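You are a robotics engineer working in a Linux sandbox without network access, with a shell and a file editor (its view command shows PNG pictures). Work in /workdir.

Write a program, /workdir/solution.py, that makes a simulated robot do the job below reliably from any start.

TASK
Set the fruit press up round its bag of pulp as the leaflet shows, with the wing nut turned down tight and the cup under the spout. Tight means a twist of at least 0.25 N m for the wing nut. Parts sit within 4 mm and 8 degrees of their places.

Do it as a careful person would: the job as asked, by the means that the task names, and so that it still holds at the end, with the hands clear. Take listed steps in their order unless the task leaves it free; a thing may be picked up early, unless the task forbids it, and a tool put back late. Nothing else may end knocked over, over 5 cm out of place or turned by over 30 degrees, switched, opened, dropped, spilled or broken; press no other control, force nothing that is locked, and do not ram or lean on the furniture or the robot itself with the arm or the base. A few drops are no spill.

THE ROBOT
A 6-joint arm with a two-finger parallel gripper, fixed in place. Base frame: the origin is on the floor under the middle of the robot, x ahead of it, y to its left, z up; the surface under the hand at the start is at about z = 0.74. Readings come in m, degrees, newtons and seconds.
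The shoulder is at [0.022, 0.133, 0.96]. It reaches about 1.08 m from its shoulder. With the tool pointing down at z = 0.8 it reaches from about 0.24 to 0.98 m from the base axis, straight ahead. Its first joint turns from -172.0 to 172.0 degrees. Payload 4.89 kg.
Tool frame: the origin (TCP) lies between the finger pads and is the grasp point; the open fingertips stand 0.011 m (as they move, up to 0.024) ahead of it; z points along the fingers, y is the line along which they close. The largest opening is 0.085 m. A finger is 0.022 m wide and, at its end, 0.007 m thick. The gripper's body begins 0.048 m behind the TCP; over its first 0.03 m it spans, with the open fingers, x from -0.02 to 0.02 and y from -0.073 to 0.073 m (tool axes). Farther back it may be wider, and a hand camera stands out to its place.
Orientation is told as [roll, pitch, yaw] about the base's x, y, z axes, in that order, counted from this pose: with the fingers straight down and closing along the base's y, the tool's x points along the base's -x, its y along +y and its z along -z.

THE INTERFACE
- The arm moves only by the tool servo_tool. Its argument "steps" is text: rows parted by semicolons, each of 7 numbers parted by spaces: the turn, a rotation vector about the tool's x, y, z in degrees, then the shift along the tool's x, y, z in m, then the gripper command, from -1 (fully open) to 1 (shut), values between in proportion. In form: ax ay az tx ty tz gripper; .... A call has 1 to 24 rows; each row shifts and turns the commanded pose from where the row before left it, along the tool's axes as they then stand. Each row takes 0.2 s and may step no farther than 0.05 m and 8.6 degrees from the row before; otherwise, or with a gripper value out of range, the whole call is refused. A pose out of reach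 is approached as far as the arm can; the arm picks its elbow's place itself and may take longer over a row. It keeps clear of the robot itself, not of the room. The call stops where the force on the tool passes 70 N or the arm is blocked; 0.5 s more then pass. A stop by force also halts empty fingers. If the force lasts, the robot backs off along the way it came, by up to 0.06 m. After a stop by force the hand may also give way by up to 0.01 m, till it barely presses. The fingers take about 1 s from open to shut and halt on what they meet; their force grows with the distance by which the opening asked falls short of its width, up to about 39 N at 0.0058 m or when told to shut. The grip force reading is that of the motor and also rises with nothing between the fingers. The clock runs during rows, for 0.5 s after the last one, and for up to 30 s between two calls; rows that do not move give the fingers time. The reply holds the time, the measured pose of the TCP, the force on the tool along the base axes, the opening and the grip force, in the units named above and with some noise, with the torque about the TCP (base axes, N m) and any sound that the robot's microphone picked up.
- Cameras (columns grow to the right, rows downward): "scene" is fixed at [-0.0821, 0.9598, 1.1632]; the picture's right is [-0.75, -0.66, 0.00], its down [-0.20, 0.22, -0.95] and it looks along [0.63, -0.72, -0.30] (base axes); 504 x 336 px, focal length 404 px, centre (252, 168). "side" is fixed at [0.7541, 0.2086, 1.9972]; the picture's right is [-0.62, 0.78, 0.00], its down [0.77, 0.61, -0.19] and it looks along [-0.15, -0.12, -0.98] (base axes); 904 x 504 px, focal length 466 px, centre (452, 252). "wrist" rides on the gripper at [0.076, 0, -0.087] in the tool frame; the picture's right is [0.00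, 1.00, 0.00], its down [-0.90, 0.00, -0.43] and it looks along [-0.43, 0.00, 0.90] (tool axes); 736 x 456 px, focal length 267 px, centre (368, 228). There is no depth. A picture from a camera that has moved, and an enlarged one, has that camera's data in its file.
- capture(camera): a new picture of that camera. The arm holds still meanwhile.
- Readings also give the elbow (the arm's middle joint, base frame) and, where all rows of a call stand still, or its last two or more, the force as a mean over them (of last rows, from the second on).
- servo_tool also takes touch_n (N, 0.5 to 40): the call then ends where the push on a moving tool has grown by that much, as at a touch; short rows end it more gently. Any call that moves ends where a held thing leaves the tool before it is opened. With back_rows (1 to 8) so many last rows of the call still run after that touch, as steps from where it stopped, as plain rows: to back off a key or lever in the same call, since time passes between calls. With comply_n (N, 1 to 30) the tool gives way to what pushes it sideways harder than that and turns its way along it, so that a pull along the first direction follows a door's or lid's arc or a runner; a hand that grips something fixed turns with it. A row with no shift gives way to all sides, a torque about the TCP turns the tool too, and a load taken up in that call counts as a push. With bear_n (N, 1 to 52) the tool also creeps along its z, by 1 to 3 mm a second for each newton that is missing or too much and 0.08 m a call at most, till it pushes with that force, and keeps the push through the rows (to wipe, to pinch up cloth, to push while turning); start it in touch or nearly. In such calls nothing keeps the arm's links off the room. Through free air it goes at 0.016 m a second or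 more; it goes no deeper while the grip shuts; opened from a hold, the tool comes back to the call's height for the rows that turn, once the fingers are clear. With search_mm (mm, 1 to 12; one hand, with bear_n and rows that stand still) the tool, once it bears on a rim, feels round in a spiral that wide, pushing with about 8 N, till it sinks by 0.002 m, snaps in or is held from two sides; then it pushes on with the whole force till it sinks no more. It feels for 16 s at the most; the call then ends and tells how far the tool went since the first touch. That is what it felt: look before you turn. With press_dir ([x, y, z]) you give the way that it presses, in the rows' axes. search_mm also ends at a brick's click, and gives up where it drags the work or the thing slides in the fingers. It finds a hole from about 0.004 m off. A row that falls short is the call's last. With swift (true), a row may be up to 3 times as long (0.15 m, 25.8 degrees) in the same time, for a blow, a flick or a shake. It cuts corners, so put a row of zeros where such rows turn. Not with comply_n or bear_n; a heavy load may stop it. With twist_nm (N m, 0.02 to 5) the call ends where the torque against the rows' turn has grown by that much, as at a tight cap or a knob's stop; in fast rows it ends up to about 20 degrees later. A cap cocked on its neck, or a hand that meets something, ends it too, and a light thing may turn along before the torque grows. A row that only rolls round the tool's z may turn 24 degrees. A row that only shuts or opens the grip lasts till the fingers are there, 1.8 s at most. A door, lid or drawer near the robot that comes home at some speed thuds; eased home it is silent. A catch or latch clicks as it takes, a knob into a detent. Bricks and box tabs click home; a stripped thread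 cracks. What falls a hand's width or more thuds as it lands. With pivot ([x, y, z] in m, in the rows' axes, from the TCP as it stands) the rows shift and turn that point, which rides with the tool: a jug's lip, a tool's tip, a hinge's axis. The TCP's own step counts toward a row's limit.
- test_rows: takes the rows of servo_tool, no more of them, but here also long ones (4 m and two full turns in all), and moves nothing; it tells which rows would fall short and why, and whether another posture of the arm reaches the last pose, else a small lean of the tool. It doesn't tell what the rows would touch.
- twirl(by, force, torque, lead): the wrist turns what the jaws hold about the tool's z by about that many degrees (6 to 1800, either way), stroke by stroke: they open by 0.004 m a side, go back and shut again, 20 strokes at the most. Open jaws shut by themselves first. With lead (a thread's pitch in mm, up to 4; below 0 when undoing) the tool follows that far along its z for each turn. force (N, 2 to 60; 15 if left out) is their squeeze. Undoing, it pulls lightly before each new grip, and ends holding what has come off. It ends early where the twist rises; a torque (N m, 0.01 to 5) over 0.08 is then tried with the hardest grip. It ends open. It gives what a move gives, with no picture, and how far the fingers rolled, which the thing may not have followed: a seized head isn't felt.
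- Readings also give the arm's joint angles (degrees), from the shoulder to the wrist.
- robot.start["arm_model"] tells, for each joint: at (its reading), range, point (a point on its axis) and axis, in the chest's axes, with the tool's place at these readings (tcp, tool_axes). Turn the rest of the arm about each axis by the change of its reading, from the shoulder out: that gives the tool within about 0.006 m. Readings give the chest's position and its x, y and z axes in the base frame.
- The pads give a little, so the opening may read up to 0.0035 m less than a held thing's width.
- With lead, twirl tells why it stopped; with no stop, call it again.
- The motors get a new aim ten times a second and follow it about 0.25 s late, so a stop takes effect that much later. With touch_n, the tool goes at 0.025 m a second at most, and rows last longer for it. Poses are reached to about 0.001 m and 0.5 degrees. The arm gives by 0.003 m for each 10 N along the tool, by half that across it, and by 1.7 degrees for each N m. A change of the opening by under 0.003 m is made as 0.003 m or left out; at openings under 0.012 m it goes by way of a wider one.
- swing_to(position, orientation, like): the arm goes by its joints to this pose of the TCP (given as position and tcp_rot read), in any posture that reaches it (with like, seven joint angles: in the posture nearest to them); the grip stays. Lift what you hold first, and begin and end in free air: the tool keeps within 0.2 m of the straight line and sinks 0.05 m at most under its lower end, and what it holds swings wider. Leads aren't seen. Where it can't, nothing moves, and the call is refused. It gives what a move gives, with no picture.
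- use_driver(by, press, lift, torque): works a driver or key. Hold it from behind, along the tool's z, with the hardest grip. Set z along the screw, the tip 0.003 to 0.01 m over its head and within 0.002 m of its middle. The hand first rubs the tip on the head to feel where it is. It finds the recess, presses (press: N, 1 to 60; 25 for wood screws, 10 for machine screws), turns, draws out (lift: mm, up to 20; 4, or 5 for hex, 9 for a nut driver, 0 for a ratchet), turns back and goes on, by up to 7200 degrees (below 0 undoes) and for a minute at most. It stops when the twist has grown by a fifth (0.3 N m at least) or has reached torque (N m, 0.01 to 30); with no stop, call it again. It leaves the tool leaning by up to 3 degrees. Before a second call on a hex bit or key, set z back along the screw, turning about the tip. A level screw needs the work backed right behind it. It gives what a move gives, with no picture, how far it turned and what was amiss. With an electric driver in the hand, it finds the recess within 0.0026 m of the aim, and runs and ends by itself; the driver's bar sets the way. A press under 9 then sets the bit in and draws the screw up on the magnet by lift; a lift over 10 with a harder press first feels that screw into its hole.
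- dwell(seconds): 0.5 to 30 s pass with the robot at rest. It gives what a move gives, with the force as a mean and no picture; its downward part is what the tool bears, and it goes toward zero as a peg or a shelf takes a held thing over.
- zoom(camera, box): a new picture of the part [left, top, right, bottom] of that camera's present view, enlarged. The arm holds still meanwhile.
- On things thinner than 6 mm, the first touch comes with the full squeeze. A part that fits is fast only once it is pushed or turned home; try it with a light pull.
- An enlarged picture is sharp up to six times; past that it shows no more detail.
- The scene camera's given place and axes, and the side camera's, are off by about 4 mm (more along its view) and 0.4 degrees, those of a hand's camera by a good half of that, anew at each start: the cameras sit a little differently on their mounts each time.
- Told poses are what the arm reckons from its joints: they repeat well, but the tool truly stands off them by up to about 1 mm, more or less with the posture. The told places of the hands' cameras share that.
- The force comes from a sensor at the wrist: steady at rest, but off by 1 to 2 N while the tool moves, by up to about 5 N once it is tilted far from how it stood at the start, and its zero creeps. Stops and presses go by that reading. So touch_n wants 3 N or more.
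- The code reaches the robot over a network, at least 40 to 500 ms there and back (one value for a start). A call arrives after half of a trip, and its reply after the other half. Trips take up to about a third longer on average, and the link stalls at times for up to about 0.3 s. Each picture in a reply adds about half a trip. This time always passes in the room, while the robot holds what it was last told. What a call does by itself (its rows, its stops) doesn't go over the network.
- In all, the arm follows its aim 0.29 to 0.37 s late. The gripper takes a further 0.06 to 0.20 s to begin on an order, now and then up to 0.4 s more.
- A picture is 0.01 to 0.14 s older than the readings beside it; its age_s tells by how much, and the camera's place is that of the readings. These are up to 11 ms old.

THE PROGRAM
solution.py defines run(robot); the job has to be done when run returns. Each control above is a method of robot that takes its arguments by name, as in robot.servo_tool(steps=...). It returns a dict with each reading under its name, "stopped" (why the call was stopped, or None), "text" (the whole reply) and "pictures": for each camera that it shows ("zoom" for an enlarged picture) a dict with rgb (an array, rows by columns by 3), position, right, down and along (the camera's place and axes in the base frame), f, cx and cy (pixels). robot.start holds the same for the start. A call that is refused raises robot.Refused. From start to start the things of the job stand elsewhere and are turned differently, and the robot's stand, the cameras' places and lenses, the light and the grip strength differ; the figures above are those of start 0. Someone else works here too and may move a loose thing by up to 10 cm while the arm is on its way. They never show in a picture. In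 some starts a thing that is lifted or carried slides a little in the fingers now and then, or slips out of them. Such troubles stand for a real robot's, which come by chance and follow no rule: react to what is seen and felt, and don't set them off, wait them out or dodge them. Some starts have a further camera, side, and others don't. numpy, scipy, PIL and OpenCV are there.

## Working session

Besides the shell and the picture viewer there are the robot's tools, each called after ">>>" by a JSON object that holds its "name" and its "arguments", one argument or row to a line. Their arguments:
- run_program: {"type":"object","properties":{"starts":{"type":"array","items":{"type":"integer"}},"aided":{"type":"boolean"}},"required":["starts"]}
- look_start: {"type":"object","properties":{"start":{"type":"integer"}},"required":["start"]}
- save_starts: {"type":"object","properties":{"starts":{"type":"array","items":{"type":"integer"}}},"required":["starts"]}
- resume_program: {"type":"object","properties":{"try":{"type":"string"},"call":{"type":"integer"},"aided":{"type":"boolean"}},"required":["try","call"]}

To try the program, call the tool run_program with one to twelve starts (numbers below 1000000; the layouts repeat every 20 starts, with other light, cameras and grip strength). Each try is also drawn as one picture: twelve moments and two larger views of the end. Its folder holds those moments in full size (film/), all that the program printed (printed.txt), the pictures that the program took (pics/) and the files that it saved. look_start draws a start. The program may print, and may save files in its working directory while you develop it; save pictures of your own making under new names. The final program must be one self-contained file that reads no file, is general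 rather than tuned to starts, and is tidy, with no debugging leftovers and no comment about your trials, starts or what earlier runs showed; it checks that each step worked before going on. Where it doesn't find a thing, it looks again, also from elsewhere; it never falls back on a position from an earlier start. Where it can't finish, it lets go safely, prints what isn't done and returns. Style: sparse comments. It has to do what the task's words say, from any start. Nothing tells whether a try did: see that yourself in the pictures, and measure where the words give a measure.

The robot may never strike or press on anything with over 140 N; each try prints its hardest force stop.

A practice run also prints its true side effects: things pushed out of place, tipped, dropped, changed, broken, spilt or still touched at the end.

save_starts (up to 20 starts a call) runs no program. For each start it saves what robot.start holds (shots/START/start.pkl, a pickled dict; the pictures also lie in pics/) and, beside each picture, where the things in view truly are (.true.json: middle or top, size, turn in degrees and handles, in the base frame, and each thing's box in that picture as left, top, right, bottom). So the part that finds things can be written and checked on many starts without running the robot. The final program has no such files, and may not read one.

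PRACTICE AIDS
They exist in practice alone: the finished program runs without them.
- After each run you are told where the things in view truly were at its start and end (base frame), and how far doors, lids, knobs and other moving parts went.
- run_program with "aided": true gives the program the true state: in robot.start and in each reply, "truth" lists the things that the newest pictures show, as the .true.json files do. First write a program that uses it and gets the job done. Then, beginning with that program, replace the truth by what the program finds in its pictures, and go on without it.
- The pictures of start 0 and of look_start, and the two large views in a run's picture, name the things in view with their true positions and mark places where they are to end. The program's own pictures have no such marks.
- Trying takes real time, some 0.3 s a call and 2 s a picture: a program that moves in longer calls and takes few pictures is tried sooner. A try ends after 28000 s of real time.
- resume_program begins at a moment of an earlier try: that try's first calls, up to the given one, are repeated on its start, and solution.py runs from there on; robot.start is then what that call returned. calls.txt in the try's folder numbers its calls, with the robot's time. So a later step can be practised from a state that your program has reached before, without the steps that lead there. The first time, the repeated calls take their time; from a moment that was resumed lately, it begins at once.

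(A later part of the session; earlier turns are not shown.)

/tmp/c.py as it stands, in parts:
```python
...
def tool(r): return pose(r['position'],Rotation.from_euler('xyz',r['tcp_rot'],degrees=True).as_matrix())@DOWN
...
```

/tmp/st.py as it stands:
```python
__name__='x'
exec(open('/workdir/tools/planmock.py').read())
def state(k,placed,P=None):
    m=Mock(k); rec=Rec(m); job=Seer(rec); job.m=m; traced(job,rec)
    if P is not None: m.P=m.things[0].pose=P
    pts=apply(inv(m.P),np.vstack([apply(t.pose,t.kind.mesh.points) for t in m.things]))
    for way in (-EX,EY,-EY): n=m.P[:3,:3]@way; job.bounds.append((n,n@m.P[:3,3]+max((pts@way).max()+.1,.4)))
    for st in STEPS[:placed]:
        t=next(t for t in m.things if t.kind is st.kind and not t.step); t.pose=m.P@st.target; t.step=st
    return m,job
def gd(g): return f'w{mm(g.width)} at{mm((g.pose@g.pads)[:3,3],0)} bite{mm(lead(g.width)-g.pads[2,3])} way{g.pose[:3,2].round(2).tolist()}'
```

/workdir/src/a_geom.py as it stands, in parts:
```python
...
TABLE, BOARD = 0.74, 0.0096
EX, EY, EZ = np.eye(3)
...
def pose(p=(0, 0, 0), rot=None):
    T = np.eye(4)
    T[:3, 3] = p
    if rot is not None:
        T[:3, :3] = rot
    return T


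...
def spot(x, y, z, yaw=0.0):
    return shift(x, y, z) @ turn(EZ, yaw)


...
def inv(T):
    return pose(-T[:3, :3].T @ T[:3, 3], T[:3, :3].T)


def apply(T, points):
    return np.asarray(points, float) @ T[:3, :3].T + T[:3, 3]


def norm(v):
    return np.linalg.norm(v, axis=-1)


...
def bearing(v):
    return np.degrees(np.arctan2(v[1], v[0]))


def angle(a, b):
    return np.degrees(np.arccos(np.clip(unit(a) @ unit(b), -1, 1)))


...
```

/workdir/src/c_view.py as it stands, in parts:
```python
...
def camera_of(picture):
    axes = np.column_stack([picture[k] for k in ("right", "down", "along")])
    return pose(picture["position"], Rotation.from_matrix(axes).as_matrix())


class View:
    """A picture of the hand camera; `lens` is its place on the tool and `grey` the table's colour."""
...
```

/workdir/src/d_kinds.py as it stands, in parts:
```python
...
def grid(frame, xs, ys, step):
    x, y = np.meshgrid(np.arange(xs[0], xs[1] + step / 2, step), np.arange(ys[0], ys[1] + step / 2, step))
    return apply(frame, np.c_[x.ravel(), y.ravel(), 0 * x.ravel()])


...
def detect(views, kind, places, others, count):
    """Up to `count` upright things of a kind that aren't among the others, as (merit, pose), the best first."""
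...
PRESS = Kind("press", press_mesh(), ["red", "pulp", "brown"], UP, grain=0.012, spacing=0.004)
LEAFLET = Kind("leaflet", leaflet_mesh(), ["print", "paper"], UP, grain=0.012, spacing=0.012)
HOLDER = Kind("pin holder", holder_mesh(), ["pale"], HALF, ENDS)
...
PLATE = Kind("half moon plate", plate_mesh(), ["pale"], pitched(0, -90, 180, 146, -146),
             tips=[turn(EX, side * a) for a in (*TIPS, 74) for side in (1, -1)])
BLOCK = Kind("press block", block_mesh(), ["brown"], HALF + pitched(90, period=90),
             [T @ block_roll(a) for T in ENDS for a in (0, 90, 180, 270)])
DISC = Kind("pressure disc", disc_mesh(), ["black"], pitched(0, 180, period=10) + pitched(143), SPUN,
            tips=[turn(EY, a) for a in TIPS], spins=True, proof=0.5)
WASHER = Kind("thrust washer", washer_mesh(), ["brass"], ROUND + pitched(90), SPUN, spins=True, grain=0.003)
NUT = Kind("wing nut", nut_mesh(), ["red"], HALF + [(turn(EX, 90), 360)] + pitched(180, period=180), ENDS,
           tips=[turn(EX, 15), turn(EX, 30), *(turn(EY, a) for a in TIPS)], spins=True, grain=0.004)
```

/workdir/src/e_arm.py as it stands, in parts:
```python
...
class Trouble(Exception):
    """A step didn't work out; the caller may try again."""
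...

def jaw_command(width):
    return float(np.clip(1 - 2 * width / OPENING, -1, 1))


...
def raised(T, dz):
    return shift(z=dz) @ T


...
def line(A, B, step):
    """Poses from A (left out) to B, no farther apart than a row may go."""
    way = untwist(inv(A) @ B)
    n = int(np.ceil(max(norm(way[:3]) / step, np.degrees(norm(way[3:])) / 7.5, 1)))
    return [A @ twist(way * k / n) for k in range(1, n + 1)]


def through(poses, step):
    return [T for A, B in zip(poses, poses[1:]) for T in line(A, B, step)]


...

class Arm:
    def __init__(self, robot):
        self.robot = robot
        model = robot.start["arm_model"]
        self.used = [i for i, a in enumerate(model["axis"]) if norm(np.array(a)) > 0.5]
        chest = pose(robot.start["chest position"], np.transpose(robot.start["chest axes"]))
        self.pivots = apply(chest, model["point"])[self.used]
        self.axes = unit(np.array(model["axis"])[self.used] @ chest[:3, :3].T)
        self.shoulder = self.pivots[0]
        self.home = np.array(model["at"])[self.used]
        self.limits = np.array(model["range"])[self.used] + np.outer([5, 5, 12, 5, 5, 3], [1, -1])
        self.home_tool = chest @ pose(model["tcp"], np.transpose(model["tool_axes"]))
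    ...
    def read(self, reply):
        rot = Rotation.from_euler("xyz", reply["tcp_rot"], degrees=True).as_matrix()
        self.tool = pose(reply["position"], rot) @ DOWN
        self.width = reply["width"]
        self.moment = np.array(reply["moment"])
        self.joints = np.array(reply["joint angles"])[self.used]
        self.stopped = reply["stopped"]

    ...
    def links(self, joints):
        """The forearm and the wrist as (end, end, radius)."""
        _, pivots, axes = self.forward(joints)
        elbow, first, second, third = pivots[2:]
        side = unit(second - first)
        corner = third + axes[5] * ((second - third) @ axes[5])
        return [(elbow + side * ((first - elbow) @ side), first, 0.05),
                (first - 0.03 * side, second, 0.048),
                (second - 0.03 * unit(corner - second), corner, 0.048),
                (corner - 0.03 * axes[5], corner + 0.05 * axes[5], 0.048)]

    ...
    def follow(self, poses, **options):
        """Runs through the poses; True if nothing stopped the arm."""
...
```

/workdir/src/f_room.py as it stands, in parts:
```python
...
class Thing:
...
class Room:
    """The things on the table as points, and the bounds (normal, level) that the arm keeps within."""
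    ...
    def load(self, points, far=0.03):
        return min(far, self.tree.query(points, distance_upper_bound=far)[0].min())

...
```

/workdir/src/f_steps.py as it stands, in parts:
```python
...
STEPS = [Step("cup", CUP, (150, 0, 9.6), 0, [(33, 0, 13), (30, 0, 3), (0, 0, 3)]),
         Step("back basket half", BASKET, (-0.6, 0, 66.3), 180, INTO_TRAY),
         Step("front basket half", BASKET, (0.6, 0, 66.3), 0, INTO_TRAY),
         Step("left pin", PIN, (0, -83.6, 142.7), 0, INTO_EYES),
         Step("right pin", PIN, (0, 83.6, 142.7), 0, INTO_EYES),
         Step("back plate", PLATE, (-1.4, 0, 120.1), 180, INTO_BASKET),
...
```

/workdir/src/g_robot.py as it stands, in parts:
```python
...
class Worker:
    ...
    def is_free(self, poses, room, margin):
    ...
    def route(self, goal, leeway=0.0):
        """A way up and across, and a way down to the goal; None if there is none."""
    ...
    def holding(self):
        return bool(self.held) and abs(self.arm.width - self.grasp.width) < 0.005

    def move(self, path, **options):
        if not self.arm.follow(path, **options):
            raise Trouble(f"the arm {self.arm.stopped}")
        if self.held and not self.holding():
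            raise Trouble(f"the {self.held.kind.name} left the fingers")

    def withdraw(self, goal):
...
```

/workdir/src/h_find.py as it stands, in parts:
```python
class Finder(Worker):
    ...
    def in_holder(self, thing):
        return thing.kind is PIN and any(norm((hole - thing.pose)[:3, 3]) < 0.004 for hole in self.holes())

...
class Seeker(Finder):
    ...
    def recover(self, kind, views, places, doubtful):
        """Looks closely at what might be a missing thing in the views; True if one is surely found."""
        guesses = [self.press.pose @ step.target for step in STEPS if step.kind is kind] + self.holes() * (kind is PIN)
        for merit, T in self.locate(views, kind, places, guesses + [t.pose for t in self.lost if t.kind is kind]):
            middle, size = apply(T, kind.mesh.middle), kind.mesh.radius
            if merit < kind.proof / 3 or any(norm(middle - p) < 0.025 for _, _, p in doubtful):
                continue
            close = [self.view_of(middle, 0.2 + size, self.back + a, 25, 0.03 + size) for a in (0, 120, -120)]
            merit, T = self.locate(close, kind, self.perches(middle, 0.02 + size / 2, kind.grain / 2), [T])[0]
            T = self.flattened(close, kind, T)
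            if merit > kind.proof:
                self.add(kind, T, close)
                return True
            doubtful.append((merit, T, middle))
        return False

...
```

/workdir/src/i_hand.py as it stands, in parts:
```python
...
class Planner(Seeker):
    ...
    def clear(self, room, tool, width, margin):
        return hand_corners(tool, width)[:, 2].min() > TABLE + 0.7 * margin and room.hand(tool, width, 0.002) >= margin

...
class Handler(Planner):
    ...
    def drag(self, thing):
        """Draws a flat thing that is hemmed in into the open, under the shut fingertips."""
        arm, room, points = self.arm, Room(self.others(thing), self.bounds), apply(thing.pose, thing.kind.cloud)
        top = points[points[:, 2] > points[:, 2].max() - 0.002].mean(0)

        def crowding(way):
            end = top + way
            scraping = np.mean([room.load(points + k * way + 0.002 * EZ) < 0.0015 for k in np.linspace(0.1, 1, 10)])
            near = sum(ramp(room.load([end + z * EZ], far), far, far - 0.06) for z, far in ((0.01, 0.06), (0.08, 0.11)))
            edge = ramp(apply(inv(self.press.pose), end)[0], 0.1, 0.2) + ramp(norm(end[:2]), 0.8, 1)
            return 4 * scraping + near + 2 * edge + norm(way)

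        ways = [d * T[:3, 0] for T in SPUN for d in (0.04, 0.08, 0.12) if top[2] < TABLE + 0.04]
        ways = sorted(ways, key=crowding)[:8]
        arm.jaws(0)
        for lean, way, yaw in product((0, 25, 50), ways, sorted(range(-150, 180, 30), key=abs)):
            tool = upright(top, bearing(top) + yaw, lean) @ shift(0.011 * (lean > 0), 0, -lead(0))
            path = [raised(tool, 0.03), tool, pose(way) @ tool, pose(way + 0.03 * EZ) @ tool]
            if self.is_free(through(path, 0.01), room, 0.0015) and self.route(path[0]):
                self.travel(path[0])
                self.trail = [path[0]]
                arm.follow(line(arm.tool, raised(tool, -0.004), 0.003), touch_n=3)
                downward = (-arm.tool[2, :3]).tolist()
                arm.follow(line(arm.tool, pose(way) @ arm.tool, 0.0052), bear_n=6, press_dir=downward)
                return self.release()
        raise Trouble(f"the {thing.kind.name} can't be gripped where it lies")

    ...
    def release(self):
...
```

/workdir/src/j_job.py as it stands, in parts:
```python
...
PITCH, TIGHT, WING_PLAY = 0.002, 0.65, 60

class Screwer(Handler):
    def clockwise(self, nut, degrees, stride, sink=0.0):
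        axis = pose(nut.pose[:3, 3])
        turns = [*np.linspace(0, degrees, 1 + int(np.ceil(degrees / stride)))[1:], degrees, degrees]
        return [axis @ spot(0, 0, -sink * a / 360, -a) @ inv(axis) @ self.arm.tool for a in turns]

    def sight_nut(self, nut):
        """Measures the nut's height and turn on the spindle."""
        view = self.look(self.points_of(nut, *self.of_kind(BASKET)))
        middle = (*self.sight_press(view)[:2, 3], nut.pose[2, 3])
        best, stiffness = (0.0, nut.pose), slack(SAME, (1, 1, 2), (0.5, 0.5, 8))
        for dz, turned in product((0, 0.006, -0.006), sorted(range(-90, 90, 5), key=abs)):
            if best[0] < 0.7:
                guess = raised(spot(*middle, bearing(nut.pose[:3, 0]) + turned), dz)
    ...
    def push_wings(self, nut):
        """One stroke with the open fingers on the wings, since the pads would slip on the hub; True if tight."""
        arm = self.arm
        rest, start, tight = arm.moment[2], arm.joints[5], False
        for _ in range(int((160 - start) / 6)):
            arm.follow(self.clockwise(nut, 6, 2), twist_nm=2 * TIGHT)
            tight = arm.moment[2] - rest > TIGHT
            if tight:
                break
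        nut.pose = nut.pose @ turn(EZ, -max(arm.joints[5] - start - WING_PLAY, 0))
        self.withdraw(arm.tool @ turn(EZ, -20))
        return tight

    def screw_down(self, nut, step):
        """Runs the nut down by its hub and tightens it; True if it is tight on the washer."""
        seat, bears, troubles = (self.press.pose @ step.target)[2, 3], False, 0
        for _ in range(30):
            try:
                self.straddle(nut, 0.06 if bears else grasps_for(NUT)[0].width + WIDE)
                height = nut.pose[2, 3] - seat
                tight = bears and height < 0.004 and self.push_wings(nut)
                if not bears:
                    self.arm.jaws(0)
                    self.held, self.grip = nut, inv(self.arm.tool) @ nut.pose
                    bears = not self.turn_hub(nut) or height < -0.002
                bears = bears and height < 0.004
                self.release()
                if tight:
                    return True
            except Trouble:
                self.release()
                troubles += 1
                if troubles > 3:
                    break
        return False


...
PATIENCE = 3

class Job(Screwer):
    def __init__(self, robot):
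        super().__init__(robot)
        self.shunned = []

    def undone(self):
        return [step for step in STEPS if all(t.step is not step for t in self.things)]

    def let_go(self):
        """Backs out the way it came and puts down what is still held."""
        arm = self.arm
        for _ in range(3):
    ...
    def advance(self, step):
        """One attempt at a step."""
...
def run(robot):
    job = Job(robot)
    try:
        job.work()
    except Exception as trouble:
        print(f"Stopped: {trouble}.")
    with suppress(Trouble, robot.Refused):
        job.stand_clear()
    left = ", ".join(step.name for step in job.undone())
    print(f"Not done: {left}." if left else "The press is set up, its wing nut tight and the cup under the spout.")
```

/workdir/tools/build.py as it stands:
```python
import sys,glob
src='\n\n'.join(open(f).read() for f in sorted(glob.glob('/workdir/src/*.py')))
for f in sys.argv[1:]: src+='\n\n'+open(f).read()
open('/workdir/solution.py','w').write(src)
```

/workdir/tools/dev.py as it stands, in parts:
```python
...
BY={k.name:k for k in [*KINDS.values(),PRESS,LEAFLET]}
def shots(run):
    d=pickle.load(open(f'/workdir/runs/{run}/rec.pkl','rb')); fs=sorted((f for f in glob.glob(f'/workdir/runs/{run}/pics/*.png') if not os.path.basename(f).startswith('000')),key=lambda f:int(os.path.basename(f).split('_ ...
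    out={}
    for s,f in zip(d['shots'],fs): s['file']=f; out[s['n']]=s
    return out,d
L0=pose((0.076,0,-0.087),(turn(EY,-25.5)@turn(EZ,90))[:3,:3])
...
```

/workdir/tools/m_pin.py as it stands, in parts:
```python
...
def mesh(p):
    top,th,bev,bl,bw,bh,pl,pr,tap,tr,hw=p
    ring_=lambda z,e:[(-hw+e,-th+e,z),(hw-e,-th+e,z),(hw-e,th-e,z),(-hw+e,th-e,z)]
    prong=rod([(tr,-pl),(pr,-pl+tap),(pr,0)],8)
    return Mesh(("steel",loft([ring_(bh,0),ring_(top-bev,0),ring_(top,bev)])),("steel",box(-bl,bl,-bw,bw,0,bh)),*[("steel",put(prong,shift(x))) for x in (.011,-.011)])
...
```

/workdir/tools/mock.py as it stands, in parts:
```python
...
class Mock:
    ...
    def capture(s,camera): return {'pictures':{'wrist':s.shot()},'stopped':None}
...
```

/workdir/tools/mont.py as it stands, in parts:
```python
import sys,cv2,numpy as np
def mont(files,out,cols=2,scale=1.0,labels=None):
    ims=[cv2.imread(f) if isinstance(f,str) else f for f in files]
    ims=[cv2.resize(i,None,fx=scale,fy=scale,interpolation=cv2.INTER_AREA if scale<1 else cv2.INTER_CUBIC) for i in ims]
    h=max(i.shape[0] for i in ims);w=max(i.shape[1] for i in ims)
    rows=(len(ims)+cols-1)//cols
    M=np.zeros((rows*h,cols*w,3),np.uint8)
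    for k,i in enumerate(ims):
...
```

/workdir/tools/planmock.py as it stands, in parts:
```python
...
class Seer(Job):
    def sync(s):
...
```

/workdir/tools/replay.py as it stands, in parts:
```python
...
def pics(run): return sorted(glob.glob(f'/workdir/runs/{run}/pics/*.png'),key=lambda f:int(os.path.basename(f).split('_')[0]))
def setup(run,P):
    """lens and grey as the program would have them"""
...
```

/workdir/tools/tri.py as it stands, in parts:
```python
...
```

View /workdir/v/m.jpg

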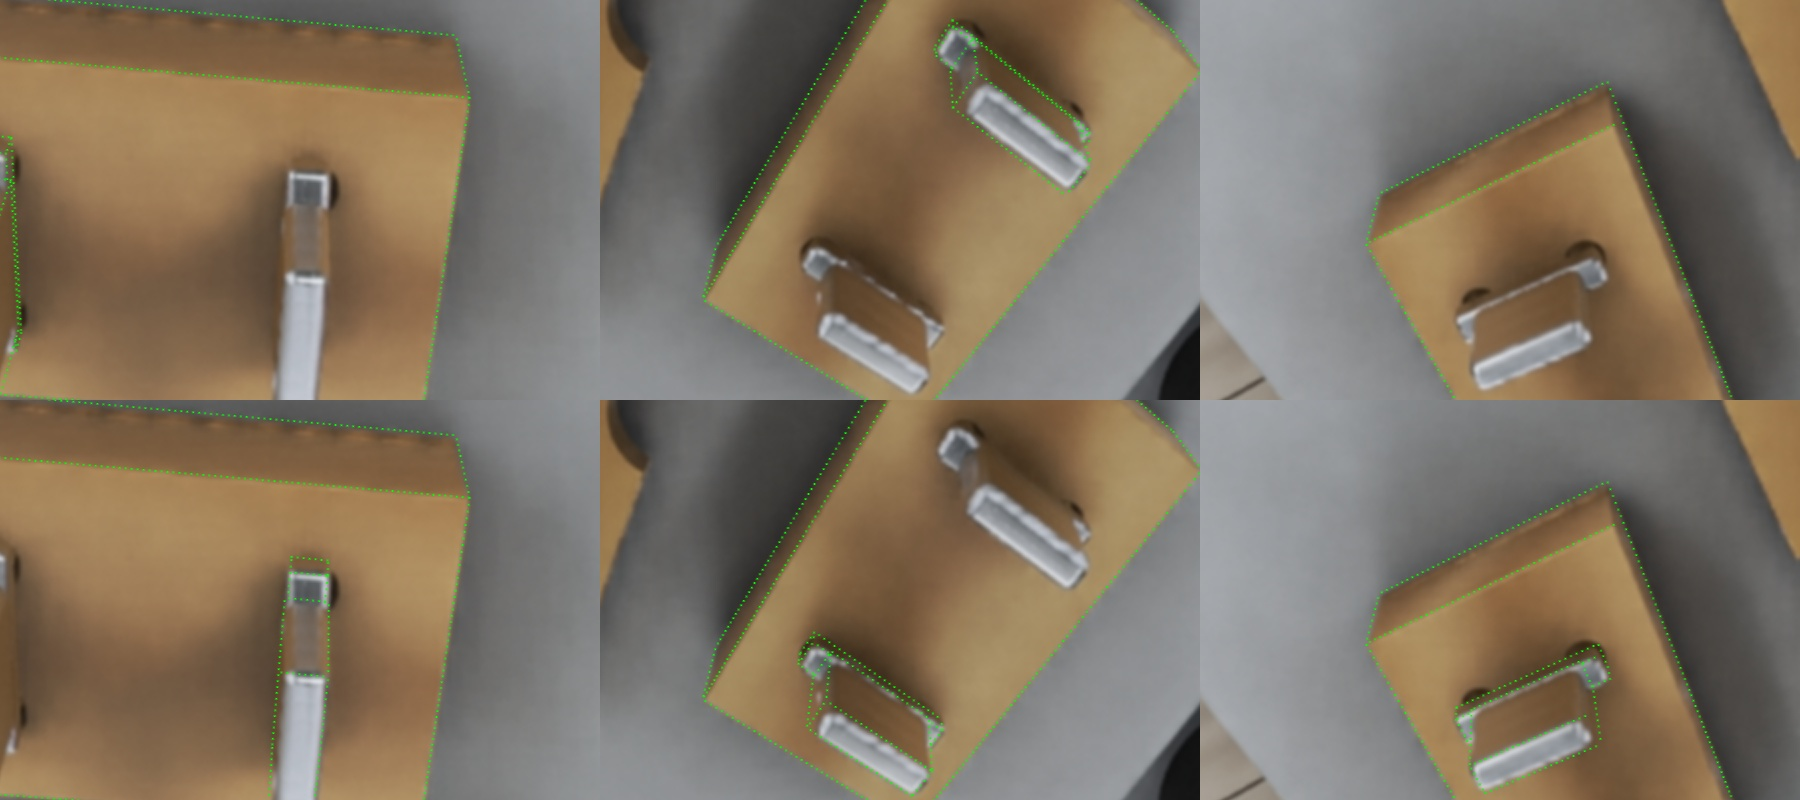

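```bash
cd /workdir && export OMP_NUM_THREADS=1 && python3 - <<'E'
def sub(f,old,new):
    p='/workdir/src/'+f; s=open(p).read(); assert s.count(old)==1,(f,old,s.count(old)); open(p,'w').write(s.replace(old,new))
sub('h_find.py','''            if merit > kind.proof:
''','''            if merit > (0.4 if self.in_holder(Thing(kind, T)) else kind.proof):
''')
sub('i_hand.py','if top[2] < TABLE + 0.04]','if top[2] < TABLE + 0.056]')
sub('i_hand.py','''                arm.follow(line(arm.tool, raised(tool, -0.004), 0.003), touch_n=3)
                downward = (-arm.tool[2, :3]).tolist()
                arm.follow(line(arm.tool, pose(way) @ arm.tool, 0.0052), bear_n=6, press_dir=downward)
''','''                arm.follow(line(arm.tool, raised(tool, TABLE + 0.003 - top[2]), 0.003), touch_n=3)
                stroke = line(arm.tool, pose(way) @ arm.tool, 0.0052)
                if self.is_free(stroke, room, 0):
                    arm.follow(stroke, bear_n=6, press_dir=(-arm.tool[2, :3]).tolist())
''')
sub('i_hand.py','Draws a flat thing that is hemmed in','Draws a low thing that is hemmed in')
E
cat > /tmp/prep.py <<'E'
exec(open('/workdir/tools/replay.py').read())
s,P,lens,grey,view=setup('024_start202',spot(.73,.05,.74,180)); print(s,P[:3,3])
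v=View(load(pics('024_start202')[7]),camera_of(load(pics('024_start202')[7]))@inv(L0),.085,lens,grey)
fs=pics('024_start202'); print([os.path.basename(f) for f in fs[:10]])
j=[i for i,f in enumerate(fs) if 'wrist' in f][2]
leaf=detect([view(j,.085)],LEAFLET,grid(P,(-.6,.2),(-.7,.7),LEAFLET.grain),[(PRESS.mesh,P)],1); print(leaf[0][0])
T=pickle.load(open('/tmp/T202.pkl','rb'))
open('/tmp/x_resume.py','w').write(f'''
def from_state(job,rec):
    A=np.array
    job.lens,job.grey=A({lens.tolist()}),A({grey.tolist()})
    P=A({P.tolist()}); job.press=Thing(PRESS,spot(*P[:3,3],bearing(P[:3,0]))); job.things=[job.press,Thing(LEAFLET,A({leaf[0][1].tolist()}))]
    for st in STEPS[:6]: t=Thing(st.kind,job.press.pose@st.target); t.step=st; job.things.append(t)
    for k,x,y,a in [(BLOCK,.555,-.269,-96),(BLOCK,.629,-.336,-64),(BLOCK,.722,-.361,-86),(BLOCK,.766,-.217,148),(DISC,.749,.513,0),(WASHER,.799,-.434,0),(NUT,.555,.281,-111),(HOLDER,.541,-.16,-89)]: job.things.append(Thing(k,spot(x,y,.74,a)))
    job.things.append(Thing(PLATE,A({T.tolist()})))
    points = apply(inv(job.press.pose), np.vstack([apply(t.pose, t.kind.mesh.points) for t in job.things]))
    for way in (-EX, EY, -EY):
        n = job.press.pose[:3, :3] @ way; job.bounds.append((n, n @ job.press.pose[:3, 3] + max((points @ way).max() + 0.1, 0.4)))
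    job.find_press=job.find_leaflet=job.survey=lambda: None
    del STEPS[7:]
HOOKS.append(from_state)
''')
E
python3 /tmp/prep.py && python3 tools/build.py tools/x_trace.py /tmp/x_resume.py
```

```text
0.8842150377107517 [0.7303 0.049  0.74  ]
['000_scene.png', '000_wrist.png', '000_side.png', '003_wrist.png', '009_zoom.png', '013_zoom.png', '017_zoom.png', '022_wrist.png', '026_zoom.png', '030_zoom.png']
0.37871210033115354
```

```bash
cd /workdir && grep -c from_state solution.py && grep -n "0.056\|0.4 if self.in_holder" solution.py
```

```text
2
1459:            if merit > (0.4 if self.in_holder(Thing(kind, T)) else kind.proof):
1734:        ways = [d * T[:3, 0] for T in SPUN for d in (0.04, 0.08, 0.12) if top[2] < TABLE + 0.056]
```

>>> {"name": "resume_program", "arguments": {
  "try": "024_start202",
  "call": 415,
  "aided": true
}}

```text
start 202: the program crashed; ended at 1215 s after 0 calls; force stops 0; side effects: none; picture: runs/025_start202/film.png
truly, at the start (base frame, m): basket half middle [0.914, 0.241, 0.784], turned 90.0 degrees; locking pin middle [0.541, -0.182, 0.769], turned -89.0 degrees; half moon plate middle [0.767, -0.121, 0.753], turned -12.0 degrees; basket half middle [0.697, 0.298, 0.784], turned -61.0 degrees; locking pin middle [0.54, -0.138, 0.769], turned -89.0 degrees; half moon plate middle [0.64, -0.142, 0.753], turned -94.0 degrees; press block middle [0.555, -0.269, 0.75], turned -96.0 degrees; press block middle [0.629, -0.336, 0.75], turned -64.0 degrees; press block middle [0.722, -0.361, 0.75], turned -86.0 degrees; press block middle [0.766, -0.217, 0.75], turned 148.0 degrees; pressure disc middle [0.749, 0.513, 0.749], turned 162.0 degrees; thrust washer middle [0.799, -0.434, 0.744], turned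 21.0 degrees; enamel cup middle [0.585, 0.511, 0.761], turned -57.0 degrees; wing nut middle [0.555, 0.281, 0.753], turned -111.0 degrees; pin holder middle [0.541, -0.16, 0.752], turned -89.0 degrees
truly, at the end (base frame, m): basket half middle [0.692, 0.051, 0.85], turned 90.0 degrees; locking pin middle [0.73, -0.032, 0.886], turned -89.0 degrees; half moon plate middle [0.8, 0.23, 0.755], turned 22.0 degrees; basket half middle [0.769, 0.051, 0.85], turned -90.0 degrees; locking pin middle [0.731, 0.135, 0.886], turned 91.0 degrees; half moon plate middle [0.763, 0.051, 0.873], turned -90.0 degrees; press block middle [0.555, -0.269, 0.75], turned -96.0 degrees; press block middle [0.629, -0.336, 0.75], turned -64.0 degrees; press block middle [0.722, -0.361, 0.75], turned -86.0 degrees; press block middle [0.766, -0.217, 0.75], turned 148.0 degrees; pressure disc middle [0.749, 0.513, 0.749], turned 162.0 degrees; thrust washer middle [0.799, -0.434, 0.744], turned 21.0 degrees; enamel cup middle [0.581, 0.05, 0.771], turned -101.0 degrees; wing nut middle [0.555, 0.281, 0.753], turned -111.0 degrees
Traceback (most recent call last):
  File "solution.py", line 2172, in run
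    rec=Rec(robot); job=Job(rec); traced(job,rec)
                        ~~~^^^^^
  File "solution.py", line 1964, in __init__
    super().__init__(robot)
    ~~~~~~~~~~~~~~~~^^^^^^^
  File "solution.py", line 1285, in __init__
    super().__init__(robot)
    ~~~~~~~~~~~~~~~~^^^^^^^
  File "solution.py", line 1130, in __init__
    picture = robot.start["pictures"]["wrist"]
              ~~~~~~~~~~~~~~~~~~~~~~~^^^^^^^^^
KeyError: 'wrist'
```

```bash
cd /workdir && cat >> /tmp/x_resume.py <<'E'
_run=run
def run(robot):
    robot.start["pictures"]=robot.capture(camera="wrist")["pictures"]
    return _run(robot)
E
python3 tools/build.py tools/x_trace.py /tmp/x_resume.py; tail -4 solution.py
```

```text
_run=run
def run(robot):
    robot.start["pictures"]=robot.capture(camera="wrist")["pictures"]
    return _run(robot)
```

>>> {"name": "resume_program", "arguments": {
  "try": "024_start202",
  "call": 415,
  "aided": true
}}

```text
start 202: the program ran to its end; ended at 1511 s after 92 calls; force stops 0; side effects: none; picture: runs/026_start202/film.png
truly, at the start (base frame, m): basket half middle [0.914, 0.241, 0.784], turned 90.0 degrees; locking pin middle [0.541, -0.182, 0.769], turned -89.0 degrees; half moon plate middle [0.767, -0.121, 0.753], turned -12.0 degrees; basket half middle [0.697, 0.298, 0.784], turned -61.0 degrees; locking pin middle [0.54, -0.138, 0.769], turned -89.0 degrees; half moon plate middle [0.64, -0.142, 0.753], turned -94.0 degrees; press block middle [0.555, -0.269, 0.75], turned -96.0 degrees; press block middle [0.629, -0.336, 0.75], turned -64.0 degrees; press block middle [0.722, -0.361, 0.75], turned -86.0 degrees; press block middle [0.766, -0.217, 0.75], turned 148.0 degrees; pressure disc middle [0.749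, 0.513, 0.749], turned 162.0 degrees; thrust washer middle [0.799, -0.434, 0.744], turned 21.0 degrees; enamel cup middle [0.585, 0.511, 0.761], turned -57.0 degrees; wing nut middle [0.555, 0.281, 0.753], turned -111.0 degrees; pin holder middle [0.541, -0.16, 0.752], turned -89.0 degrees
truly, at the end (base frame, m): basket half middle [0.692, 0.051, 0.85], turned 90.0 degrees; locking pin middle [0.73, -0.032, 0.886], turned -89.0 degrees; half moon plate middle [0.698, 0.05, 0.873], turned 91.0 degrees; basket half middle [0.769, 0.051, 0.85], turned -90.0 degrees; locking pin middle [0.731, 0.135, 0.886], turned 91.0 degrees; half moon plate middle [0.763, 0.051, 0.873], turned -90.0 degrees; press block middle [0.555, -0.269, 0.75], turned -96.0 degrees; press block middle [0.629, -0.336, 0.75], turned -64.0 degrees; press block middle [0.722, -0.361, 0.75], turned -86.0 degrees; press block middle [0.766, -0.217, 0.75], turned 148.0 degrees; pressure disc middle [0.749, 0.513, 0.749], turned 162.0 degrees; thrust washer middle [0.799, -0.434, 0.744], turned 21.0 degrees; enamel cup middle [0.581, 0.05, 0.771], turned -101.0 degrees; wing nut middle [0.555, 0.281, 0.753], turned -111.0 degrees; pin holder middle [0.54, -0.16, 0.752], turned -89.0 degrees
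troubles: 0
```

```bash
cd /workdir && d=$(ls -d runs/*_start202 | tail -1); echo $d; grep -v "plan none" $d/log.txt | cut -c1-260 | head -70
```

```text
runs/026_start202
== 0 front plate
    7 t1262 {'touch_n': 3} STOP row 22: the arm was blocked (forearm on something z 53.6 F [0.9, 0.5, 0.3] M [-0.07, 0.13, -0.05] w 0.0
  9 drag DRAG [([0.9, 0.5, 0.3], [811.6, 212.9, 793.6]), ([1.9, -0.3, 0.5], [755.3, 269.2, 773.9])]
  19 locate half moon 0.98[-40,-257,15]r3+2 16s
  31 locate half moon 0.94[-41,-257,15]r3+1 9s
  31 recover True [-41,-256,15]r3+0T[-0.0,1.0,0.0]tilt145
== 31 front plate
  31 plan SPARE w10.0 at[9.0, 35.0, 5.0] bite6.0 lean 67/60 0.1s
  36 recheck True [1.0,-1.3,-0.7][0.5,-0.0,0.8]
  40 pick w9.9
  45 sight_load 0.93 [0.2,-0.1,0.3][-0.3,-0.7,0.1] T[-2.0,-1.0,2.0]tilt45
  45 sight_place [0.0,0.0,0.0][0.0,0.0,0.0]
  47 lower -1.6
  60 locate half moon 0.83[31,-228,13]r0+1 0.51[31,-227,-3]r2+2 0.51[31,-227,-3]r2+2 15s
  72 locate half moon 0.86[31,-228,13]r0+0 0.49[31,-227,-3]r2+1 0.49[31,-227,-3]r2+1 14s
  72 recover True [31,-228,13]r0+0T[-0.0,-1.0,0.0]tilt0
== 72 front plate
  72 plan w15.0 at[31.0, -15.0, 19.0] bite4.0 lean 20/20 3.9s
  76 recheck True [-0.0,0.4,0.0][-0.0,0.0,0.0]
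  79 pick w14.7
  83 sight_load 0.97 [0.4,-0.2,0.4][-0.1,-0.2,0.3] T[0.0,1.0,0.0]tilt0
  83 sight_place [-0.2,-0.1,-0.2][-0.0,0.0,0.1]
  85 sight_load 0.99 [0.2,-0.2,0.4][-0.1,0.1,0.3] T[-1.0,0.0,1.0]tilt0
  85 sight_place [-0.4,-1.0,-0.0][-0.0,0.0,0.1]
  87 lower 0.1
  90 misfit half m 1.4 0.4 0.91 at[-32.7, -1.3, 133.0] T[-0.0,1.0,0.0]tilt0
  90 misfit half m 0.3 0.6 0.99 at[32.3, -0.3, 133.0] T[-0.0,1.0,0.0]tilt0
```

```bash
cd /workdir && export OMP_NUM_THREADS=1 && cat > /tmp/f.py <<'E'
exec(open('/workdir/tools/dev.py').read())
S,d=shots('026_start202')
class R: start=dict(d['start'])
arm=Arm(R()); things=[Thing(BY[n],T) for n,T in d['things']]
for i in (4,5,6,7,8):
    name,k,r=d['calls'][i]
    if name!='servo_tool': continue
    arm.read(r); print(i+1,r['stopped'],r['joint angles'],round(angle(arm.tool[:3,2],-EZ)))
    if i==6:
        for L in arm.links(arm.joints):
            print('  ',np.round(L[0],3),np.round(L[1],3),sorted((round(1000*Room([t],[]).links([L])),t.kind.name) for t in things)[:2])
E
python3 /tmp/f.py; grep -h "blocked" runs/0{13,14,15,16,18,19,20,21,22,23}*/log.txt | cut -c1-140 | head
```

```text
5 None [5.9, 44.8, 0.0, 66.9, 111.8, 89.8, -8.9] 0
6 None [5.9, 47.2, 0.0, 68.8, 116.0, 89.8, -8.9] 0
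7 stopped in row 22: the arm was blocked (forearm on something outside); the commanded pose is now the measured one [6.0, 50.2, 0.0, 70.3, 121.8, 90.3, -8.6] 1
   [0.384 0.041 1.232] [0.72  0.076 1.033] [(14, 'press'), (50, 'basket half')]
   [0.723 0.047 1.033] [0.707 0.203 1.033] [(12, 'press'), (52, 'basket half')]
   [0.677 0.2   1.032] [0.806 0.213 1.035] [(52, 'basket half'), (52, 'basket half')]
   [0.805 0.213 1.065] [0.807 0.213 0.985] [(52, 'basket half'), (52, 'basket half')]
8 None [10.9, 47.6, 0.0, 78.9, 127.6, 90.4, -3.7] 1
9 None [10.9, 44.1, 0.0, 77.7, 122.9, 90.4, -3.7] 1
```

```bash
cd /workdir && export OMP_NUM_THREADS=1 && cat > /tmp/f2.py <<'E'
exec(open('/workdir/tools/dev.py').read())
rows_=[]
for r in sorted(glob.glob('/workdir/runs/0[12][0-9]_*/rec.pkl')):
    run=r.split('/')[-2]
    if int(run[:3])<18: continue
    d=pickle.load(open(r,'rb'))
    class R: start=dict(d['start'])
    arm=Arm(R()); sh=d['shots']; k=0; room=None
    for i,(name,kw,rep) in enumerate(d['calls']):
        if name!='servo_tool' or i<25: continue
        j=np.array(rep['joint angles'])[arm.used]; L=arm.links(j)
        if min(min(a[2],b[2]) for a,b,_ in L)>1.07: continue
        while k+1<len(sh) and sh[k+1]['n']<=i+1: k+=1; room=None
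        if room is None: room=Room([Thing(BY[n],T) for q,(n,T) in enumerate(sh[k]['things']) if q!=sh[k]['held']],[])
        for q,(a,b,rad) in enumerate(L):
            p=np.linspace(a,b,2+int(norm(b-a)/.01)); rows_.append((q,round(1000*room.load(p,.2)),round(1000*(p[:,2].min()-.74)),run,i+1,'blocked' in str(rep['stopped'])))
for q in range(4):
    print(q,'things',[(r[1],r[3],r[4],r[5]) for r in sorted((r for r in rows_ if r[0]==q),key=lambda r:r[1])[:5]],'table',sorted(r[2] for r in rows_ if r[0]==q)[:3])
E
timeout 560 python3 /tmp/f2.py
```

```text
0 things [(58, '023_start78', 134, False), (58, '023_start78', 135, False), (60, '023_start78', 142, False), (60, '023_start78', 143, False), (63, '023_start77', 168, False)] table [108, 113, 113]
1 things [(57, '023_start72', 326, False), (58, '023_start72', 327, False), (59, '023_start72', 328, False), (60, '023_start78', 142, False), (60, '023_start78', 143, False)] table [108, 113, 113]
2 things [(63, '018_start16', 195, False), (64, '018_start16', 194, False), (65, '022_start62', 260, False), (65, '022_start62', 261, False), (66, '018_start16', 196, False)] table [99, 99, 100]
3 things [(62, '023_start76', 557, False), (62, '023_start76', 558, False), (62, '023_start76', 559, False), (64, '023_start77', 159, False), (64, '023_start77', 160, False)] table [114, 114, 115]
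```

```bash
cd /workdir && export OMP_NUM_THREADS=1 && python3 - <<'E'
def sub(f,old,new):
    p='/workdir/src/'+f; s=open(p).read(); assert s.count(old)==1,(f,old,s.count(old)); open(p,'w').write(s.replace(old,new))
sub('e_arm.py','first, 0.05),','first, 0.06),')
sub('e_arm.py','(first - 0.03 * side, second, 0.048),','(first - 0.03 * side, first + 0.03 * side, 0.06), (first, second, 0.05),')
sub('e_arm.py','second), corner, 0.048),','second), corner, 0.05),')
sub('e_arm.py','axes[5], 0.048)]','axes[5], 0.05)]')
sub('e_arm.py','''0.06), (first, second, 0.05),
''','''0.06),
                (first, second, 0.05),
''')
sub('i_hand.py','''            if self.is_free(through(path, 0.01), room, 0.0015) and self.route(path[0]):
''','''            low = raised(tool, TABLE + 0.003 - top[2])
            arm_free = self.is_free(through([tool, low, pose(way) @ low], 0.02), room, -np.inf)
            if arm_free and self.is_free(through(path, 0.01), room, 0.0015) and self.route(path[0]):
''')
sub('i_hand.py','line(arm.tool, raised(tool, TABLE + 0.003 - top[2]), 0.003), touch_n=3)','line(arm.tool, low, 0.003), touch_n=3)')
E
cat > tools/allplan.py <<'E'
exec(open('/tmp/st.py').read())
for k in map(int,sys.argv[1:]):
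    LOG.clear(); t0=time.time(); m,job=state(k,0); job.sync(); err=''
    try:
        for n in range(22):
            if job.undone(): job.advance(job.undone()[0])
    except Trouble as e: err=str(e)
    print(k,'left',len(job.undone()),'attempts',sum(l.startswith('==') for l in LOG),'spares',sum('SPARE' in l for l in LOG),'troubles',sum(' ! ' in l for l in LOG),err,f'{time.time()-t0:.0f}s',flush=True)
E
cp /tmp/st.py tools/st.py; sed -i 's#/tmp/st.py#/workdir/tools/st.py#' tools/allplan.py
(python3 tools/allplan.py 0 1 2 3 4 5 6 7 8 9 > /tmp/a1.txt 2>&1 &) ; timeout 560 python3 tools/allplan.py 10 11 12 13 14 15 16 17 18 19 > /tmp/a2.txt 2>&1; sleep 10; cat /tmp/a1.txt /tmp/a2.txt
```

```text
0 left 0 attempts 14 spares 0 troubles 0  72s
1 left 0 attempts 14 spares 0 troubles 0  63s
2 left 0 attempts 14 spares 0 troubles 0  72s
3 left 0 attempts 14 spares 0 troubles 0  80s
4 left 0 attempts 14 spares 0 troubles 0  72s
5 left 0 attempts 14 spares 0 troubles 0  69s
6 left 0 attempts 14 spares 0 troubles 0  76s
10 left 0 attempts 14 spares 0 troubles 0  74s
11 left 0 attempts 14 spares 0 troubles 0  70s
12 left 0 attempts 14 spares 0 troubles 0  76s
13 left 0 attempts 14 spares 0 troubles 0  123s
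14 left 0 attempts 14 spares 0 troubles 0  75s
15 left 0 attempts 14 spares 0 troubles 0  76s
16 left 0 attempts 14 spares 0 troubles 0  61s
```

```bash
cd /workdir && export OMP_NUM_THREADS=1; cat /tmp/a1.txt | tail -3; pgrep -f allplan; timeout 500 python3 tools/allplan.py 17 18 19; tail -3 /tmp/a1.txt; grep -n -A14 "def links(self, joints" src/e_arm.py; grep -n -A32 "def drag" src/i_hand.py | tail -20
```

```text
7 left 0 attempts 14 spares 0 troubles 0  71s
8 left 0 attempts 14 spares 0 troubles 0  77s
9 left 0 attempts 14 spares 0 troubles 0  74s
17 left 0 attempts 14 spares 0 troubles 0  57s
18 left 0 attempts 14 spares 0 troubles 0  61s
19 left 0 attempts 14 spares 0 troubles 0  55s
7 left 0 attempts 14 spares 0 troubles 0  71s
8 left 0 attempts 14 spares 0 troubles 0  77s
9 left 0 attempts 14 spares 0 troubles 0  74s
107:    def links(self, joints):
108-        """The forearm and the wrist as (end, end, radius)."""
109-        _, pivots, axes = self.forward(joints)
110-        elbow, first, second, third = pivots[2:]
111-        side = unit(second - first)
112-        corner = third + axes[5] * ((second - third) @ axes[5])
113-        return [(elbow + side * ((first - elbow) @ side), first, 0.06),
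114-                (first - 0.03 * side, first + 0.03 * side, 0.06),
115-                (first, second, 0.05),
116-                (second - 0.03 * unit(corner - second), corner, 0.05),
117-                (corner - 0.03 * axes[5], corner + 0.05 * axes[5], 0.05)]
118-
119-    def swing(self, A, B, least=2):
120-        """Poses from A to B as the joints would go, the wrist unwinding as needed; none if out of reach."""
121-        a, b = self.solve(A, self.joints), self.solve(B)
238-        ways = sorted(ways, key=crowding)[:8]
239-        arm.jaws(0)
240-        for lean, way, yaw in product((0, 25, 50), ways, sorted(range(-150, 180, 30), key=abs)):
241-            tool = upright(top, bearing(top) + yaw, lean) @ shift(0.011 * (lean > 0), 0, -lead(0))
242-            path = [raised(tool, 0.03), tool, pose(way) @ tool, pose(way + 0.03 * EZ) @ tool]
243-            low = raised(tool, TABLE + 0.003 - top[2])
244-            arm_free = self.is_free(through([tool, low, pose(way) @ low], 0.02), room, -np.inf)
245-            if arm_free and self.is_free(through(path, 0.01), room, 0.0015) and self.route(path[0]):
246-                self.travel(path[0])
247-                self.trail = [path[0]]
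248-                arm.follow(line(arm.tool, low, 0.003), touch_n=3)
249-                stroke = line(arm.tool, pose(way) @ arm.tool, 0.0052)
250-                if self.is_free(stroke, room, 0):
251-                    arm.follow(stroke, bear_n=6, press_dir=(-arm.tool[2, :3]).tolist())
252-                return self.release()
253-        raise Trouble(f"the {thing.kind.name} can't be gripped where it lies")
254-
255-    def sight_load(self, view):
256-        thing, pads = self.held, self.arm.tool @ self.grasp.pads
257-        merit, thing.pose = track(view, thing.kind, thing.pose, pads, self.bodies(thing))
```

```bash
cd /workdir && export OMP_NUM_THREADS=1 && python3 - <<'E'
def sub(f,old,new):
    p='/workdir/src/'+f; s=open(p).read(); assert s.count(old)==1,(f,old,s.count(old)); open(p,'w').write(s.replace(old,new))
sub('j_job.py','''class Screwer(Handler):
''','''class Screwer(Handler):
    """Turns the wing nut down; `torque` is the twist last felt on its wings."""

    torque = 0.0

''')
sub('j_job.py','''        rest, start, tight = arm.moment[2], arm.joints[5], False
''','''        rest, start, self.torque = arm.moment[2], arm.joints[5], 0.0
''')
sub('j_job.py','''            tight = arm.moment[2] - rest > TIGHT
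            if tight:
''','''            self.torque = arm.moment[2] - rest
            if self.torque > TIGHT:
''')
sub('j_job.py','''        return tight

''','''        return self.torque > TIGHT

''')
sub('j_job.py','''            except Trouble:
                self.release()
''','''            except Trouble as trouble:
                report(trouble)
                self.release()
''')
sub('j_job.py','''        except Trouble:
            self.let_go()
''','''        except Trouble as trouble:
            report(trouble)
            self.let_go()
''')
sub('j_job.py','''            except Trouble:
                troubles[step] += 1
                if troubles[step] > PATIENCE:
                    raise
''','''            except Trouble as trouble:
                troubles[step] += 1
                if troubles[step] > PATIENCE:
                    raise
                report(trouble)
''')
sub('j_job.py','''    left = ", ".join(step.name for step in job.undone())
    print(f"Not done: {left}." if left else "The press is set up, its wing nut tight and the cup under the spout.")
''','''    if job.undone():
        print(f"Not done: {', '.join(step.name for step in job.undone())}.")
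    else:
        print(f"The press is set up, the cup under the spout and the wing nut tight at {job.torque:.2f} N m.")
''')
sub('e_arm.py','''def jaw_command(width):''','''def report(trouble):
    print(f"Trying again: {trouble}.")


def jaw_command(width):''')
sub('e_arm.py','''            raise''' if False else '''class Arm:
''','''class Arm:
    """The robot's readings, its kinematics and its moves."""

''')
sub('j_job.py','''class Job(Screwer):
''','''class Job(Screwer):
    """Works through the leaflet's steps."""

''')
sub('g_robot.py','''        if not self.arm.follow(path, **options):
            raise Trouble(f"the arm {self.arm.stopped}")
        if self.held and not self.holding():
            raise Trouble(f"the {self.held.kind.name} left the fingers")
''','''        done = self.arm.follow(path, **options)
        if self.held and not self.holding():
            raise Trouble(f"the {self.held.kind.name} left the fingers")
        if not done:
            raise Trouble(f"the arm {self.arm.stopped}")
''')
E
python3 tools/build.py; python3 tools/lint.py; grep -h "STOP" runs/022*/log.txt | grep -o "STOP.\{50\}" | sed 's/[0-9.]\+/N/g' | sort | uniq -c; python3 tools/build.py tools/x_trace.py /tmp/x_resume.py
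```

```text
lines 2121 >120: 0 >130: 0
blank runs []
      5 STOP row N: the held thing left the tool; the command
      8 STOP row N: the held thing left the tool; the commande
     11 STOP row N: the torque grew by the amount asked; the 
      1 STOP row N: the torque grew by the amount asked; the c
```

>>> {"name": "resume_program", "arguments": {
  "try": "024_start202",
  "call": 415,
  "aided": true
}}

```text
start 202: the program ran to its end; ended at 2200 s after 353 calls; force stops 0; side effects: none; picture: runs/027_start202/film.png
truly, at the start (base frame, m): basket half middle [0.914, 0.241, 0.784], turned 90.0 degrees; locking pin middle [0.541, -0.182, 0.769], turned -89.0 degrees; half moon plate middle [0.767, -0.121, 0.753], turned -12.0 degrees; basket half middle [0.697, 0.298, 0.784], turned -61.0 degrees; locking pin middle [0.54, -0.138, 0.769], turned -89.0 degrees; half moon plate middle [0.64, -0.142, 0.753], turned -94.0 degrees; press block middle [0.555, -0.269, 0.75], turned -96.0 degrees; press block middle [0.629, -0.336, 0.75], turned -64.0 degrees; press block middle [0.722, -0.361, 0.75], turned -86.0 degrees; press block middle [0.766, -0.217, 0.75], turned 148.0 degrees; pressure disc middle [0.749, 0.513, 0.749], turned 162.0 degrees; thrust washer middle [0.799, -0.434, 0.744], turned 21.0 degrees; enamel cup middle [0.585, 0.511, 0.761], turned -57.0 degrees; wing nut middle [0.555, 0.281, 0.753], turned -111.0 degrees; pin holder middle [0.541, -0.16, 0.752], turned -89.0 degrees
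truly, at the end (base frame, m): basket half middle [0.692, 0.051, 0.85], turned 90.0 degrees; locking pin middle [0.73, -0.032, 0.886], turned -89.0 degrees; half moon plate middle [0.698, 0.049, 0.873], turned 90.0 degrees; basket half middle [0.769, 0.051, 0.85], turned -90.0 degrees; locking pin middle [0.731, 0.135, 0.886], turned 91.0 degrees; half moon plate middle [0.763, 0.051, 0.873], turned -90.0 degrees; press block middle [0.555, -0.269, 0.75], turned -96.0 degrees; press block middle [0.629, -0.336, 0.75], turned -64.0 degrees; press block middle [0.722, -0.361, 0.75], turned -86.0 degrees; press block middle [0.766, -0.217, 0.75], turned 148.0 degrees; pressure disc middle [0.749, 0.513, 0.749], turned 162.0 degrees; thrust washer middle [0.799, -0.434, 0.744], turned 21.0 degrees; enamel cup middle [0.581, 0.05, 0.771], turned -101.0 degrees; wing nut middle [0.555, 0.281, 0.753], turned -111.0 degrees; pin holder middle [0.54, -0.16, 0.752], turned -89.0 degrees; leaflet middle [0.98, -0.18, 0.873], turned -84.0 degrees
Trying again: there is no free way.
Trying again: there is no free way.
troubles: 5
```

```bash
cd /workdir && d=$(ls -d runs/*_start202 | tail -1); echo $d; grep -v "plan none\|locate\|sight_" $d/log.txt | cut -c1-200 | head -40
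```

```text
runs/027_start202
== 0 front plate
  8 drag DRAG [([1.2, 0.9, 1.1], [806.6, 212.1, 780.8]), ([1.0, 1.0, 0.4], [749.1, 268.7, 766.6])]
  30 recover True [-53,-278,15]r4+0T[-0.0,0.0,0.0]tilt146
== 30 front plate
  39 drag DRAG [([1.2, 0.1, 1.7], [777.5, 311.1, 789.8]), ([1.3, 0.8, 0.5], [738.4, 300.5, 779.6])]
  61 recover True [-52,-306,15]r4+0T[-0.0,0.0,0.0]tilt146
== 61 front plate
  70 drag DRAG [([1.1, 0.3, 0.8], [775.4, 338.8, 790.1]), ([1.7, 0.5, 0.8], [699.1, 318.4, 765.7])]
  92 recover True [-49,-332,15]r4+0T[-0.0,-0.0,0.0]tilt146
== 92 front plate
  101 drag DRAG [([1.0, 0.2, 1.4], [772.9, 365.2, 790.2]), ([1.6, 1.0, 0.5], [694.9, 345.6, 768.2])]
  123 recover True [-51,-358,15]r4+0T[-1.0,0.0,0.0]tilt146
== 123 front plate
  132 drag DRAG [([1.7, 0.8, 1.2], [773.2, 390.2, 790.2]), ([2.4, 1.4, 3.1], [696.3, 369.7, 764.0])]
  154 recover True [-42,-360,15]r3+0T[-0.0,-1.0,0.0]tilt145
== 154 front plate
  163 drag DRAG [([1.0, 0.2, 2.1], [779.8, 425.5, 789.9]), ([3.2, 0.0, 5.6], [663.4, 393.9, 790.0])]
  185 recover True [71,-332,13]r2+0T[-1.0,0.0,0.0]tilt180
== 185 front plate
  185 plan SPARE w61.2 at[31.0, 0.0, 5.0] bite12.0 lean 53/72 0.1s
  190 recheck True [-0.1,0.0,0.0][0.0,-0.0,-0.5]
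  194 pick w61.6
    195 TEST would fall short: row 20, 21, 22, 23, 24 (row 20: the arm would meet the robot's body; short by 0.007 m and 10.0 degrees; no clear posture reaches the last pose from here; it does with th
    196 TEST would fall short: row 19, 20, 21, 22, 23, 24 (row 19: the arm would meet the robot's body; short by 0.002 m and 3.0 degrees; no clear posture reaches the last pose from here; it does with
    197 TEST would fall short: row 19, 20, 21, 22, 23, 24 (row 19: the arm would meet the robot's body; short by 0.006 m and 8.0 degrees; no clear posture reaches the last pose from here; it does with
    198 TEST would fall short: row 19, 20, 21, 22, 23, 24 (row 19: the arm would meet the robot's body; short by 0.006 m and 8.0 degrees; no clear posture reaches the last pose from here; it does with
    199 TEST would fall short: row 18, 19, 20, 21, 22, 23, 24 (row 18: the arm would meet the robot's body; short by 0.005 m and 7.0 degrees; no clear posture reaches the last pose from here; it does 
    200 TEST would fall short: row 18, 19, 20, 21, 22, 23, 24 (row 18: the arm would meet the robot's body; short by 0.005 m and 7.0 degrees; no clear posture reaches the last pose from here; it does 
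    201 TEST would fall short: row 22, 23, 24 (row 22: the arm would meet the robot's body; short by 0.02 m and 0.0 degrees; no clear posture reaches the last pose from here; it does with the tool tur
    202 TEST would fall short: row 20, 21, 22, 23, 24 (row 20: the arm would meet the robot's body; short by 0.007 m and 10.0 degrees; no clear posture reaches the last pose from here; it does with th
    203 TEST would fall short: row 19, 20, 21, 22, 23, 24 (row 19: the arm would meet the robot's body; short by 0.002 m and 3.0 degrees; no clear posture reaches the last pose from here; it does with
    204 TEST would fall short: row 19, 20, 21, 22, 23, 24 (row 19: the arm would meet the robot's body; short by 0.006 m and 8.0 degrees; no clear posture reaches the last pose from here; it does with
    205 TEST would fall short: row 19, 20, 21, 22, 23, 24 (row 19: the arm would meet the robot's body; short by 0.006 m and 8.0 degrees; no clear posture reaches the last pose from here; it does with
    206 TEST would fall short: row 18, 19, 20, 21, 22, 23, 24 (row 18: the arm would meet the robot's body; short by 0.005 m and 7.0 degrees; no clear posture reaches the last pose from here; it does 
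    207 TEST would fall short: row 18, 19, 20, 21, 22, 23, 24 (row 18: the arm would meet the robot's body; short by 0.005 m and 7.0 degrees; no clear posture reaches the last pose from here; it does 
  ! 207 travel Trouble there is no free way
    209 TEST would fall short: row 20, 21, 22, 23, 24 (row 20: the arm would meet the robot's body; short by 0.007 m and 10.0 degrees; no clear posture reaches the last pose from here; it does with th
    210 TEST would fall short: row 19, 20, 21, 22, 23, 24 (row 19: the arm would meet the robot's body; short by 0.002 m and 3.0 degrees; no clear posture reaches the last pose from here; it does with
    211 TEST would fall short: row 19, 20, 21, 22, 23, 24 (row 19: the arm would meet the robot's body; short by 0.006 m and 8.0 degrees; no clear posture reaches the last pose from here; it does with
    212 TEST would fall short: row 19, 20, 21, 22, 23, 24 (row 19: the arm would meet the robot's body; short by 0.006 m and 8.0 degrees; no clear posture reaches the last pose from here; it does with
```

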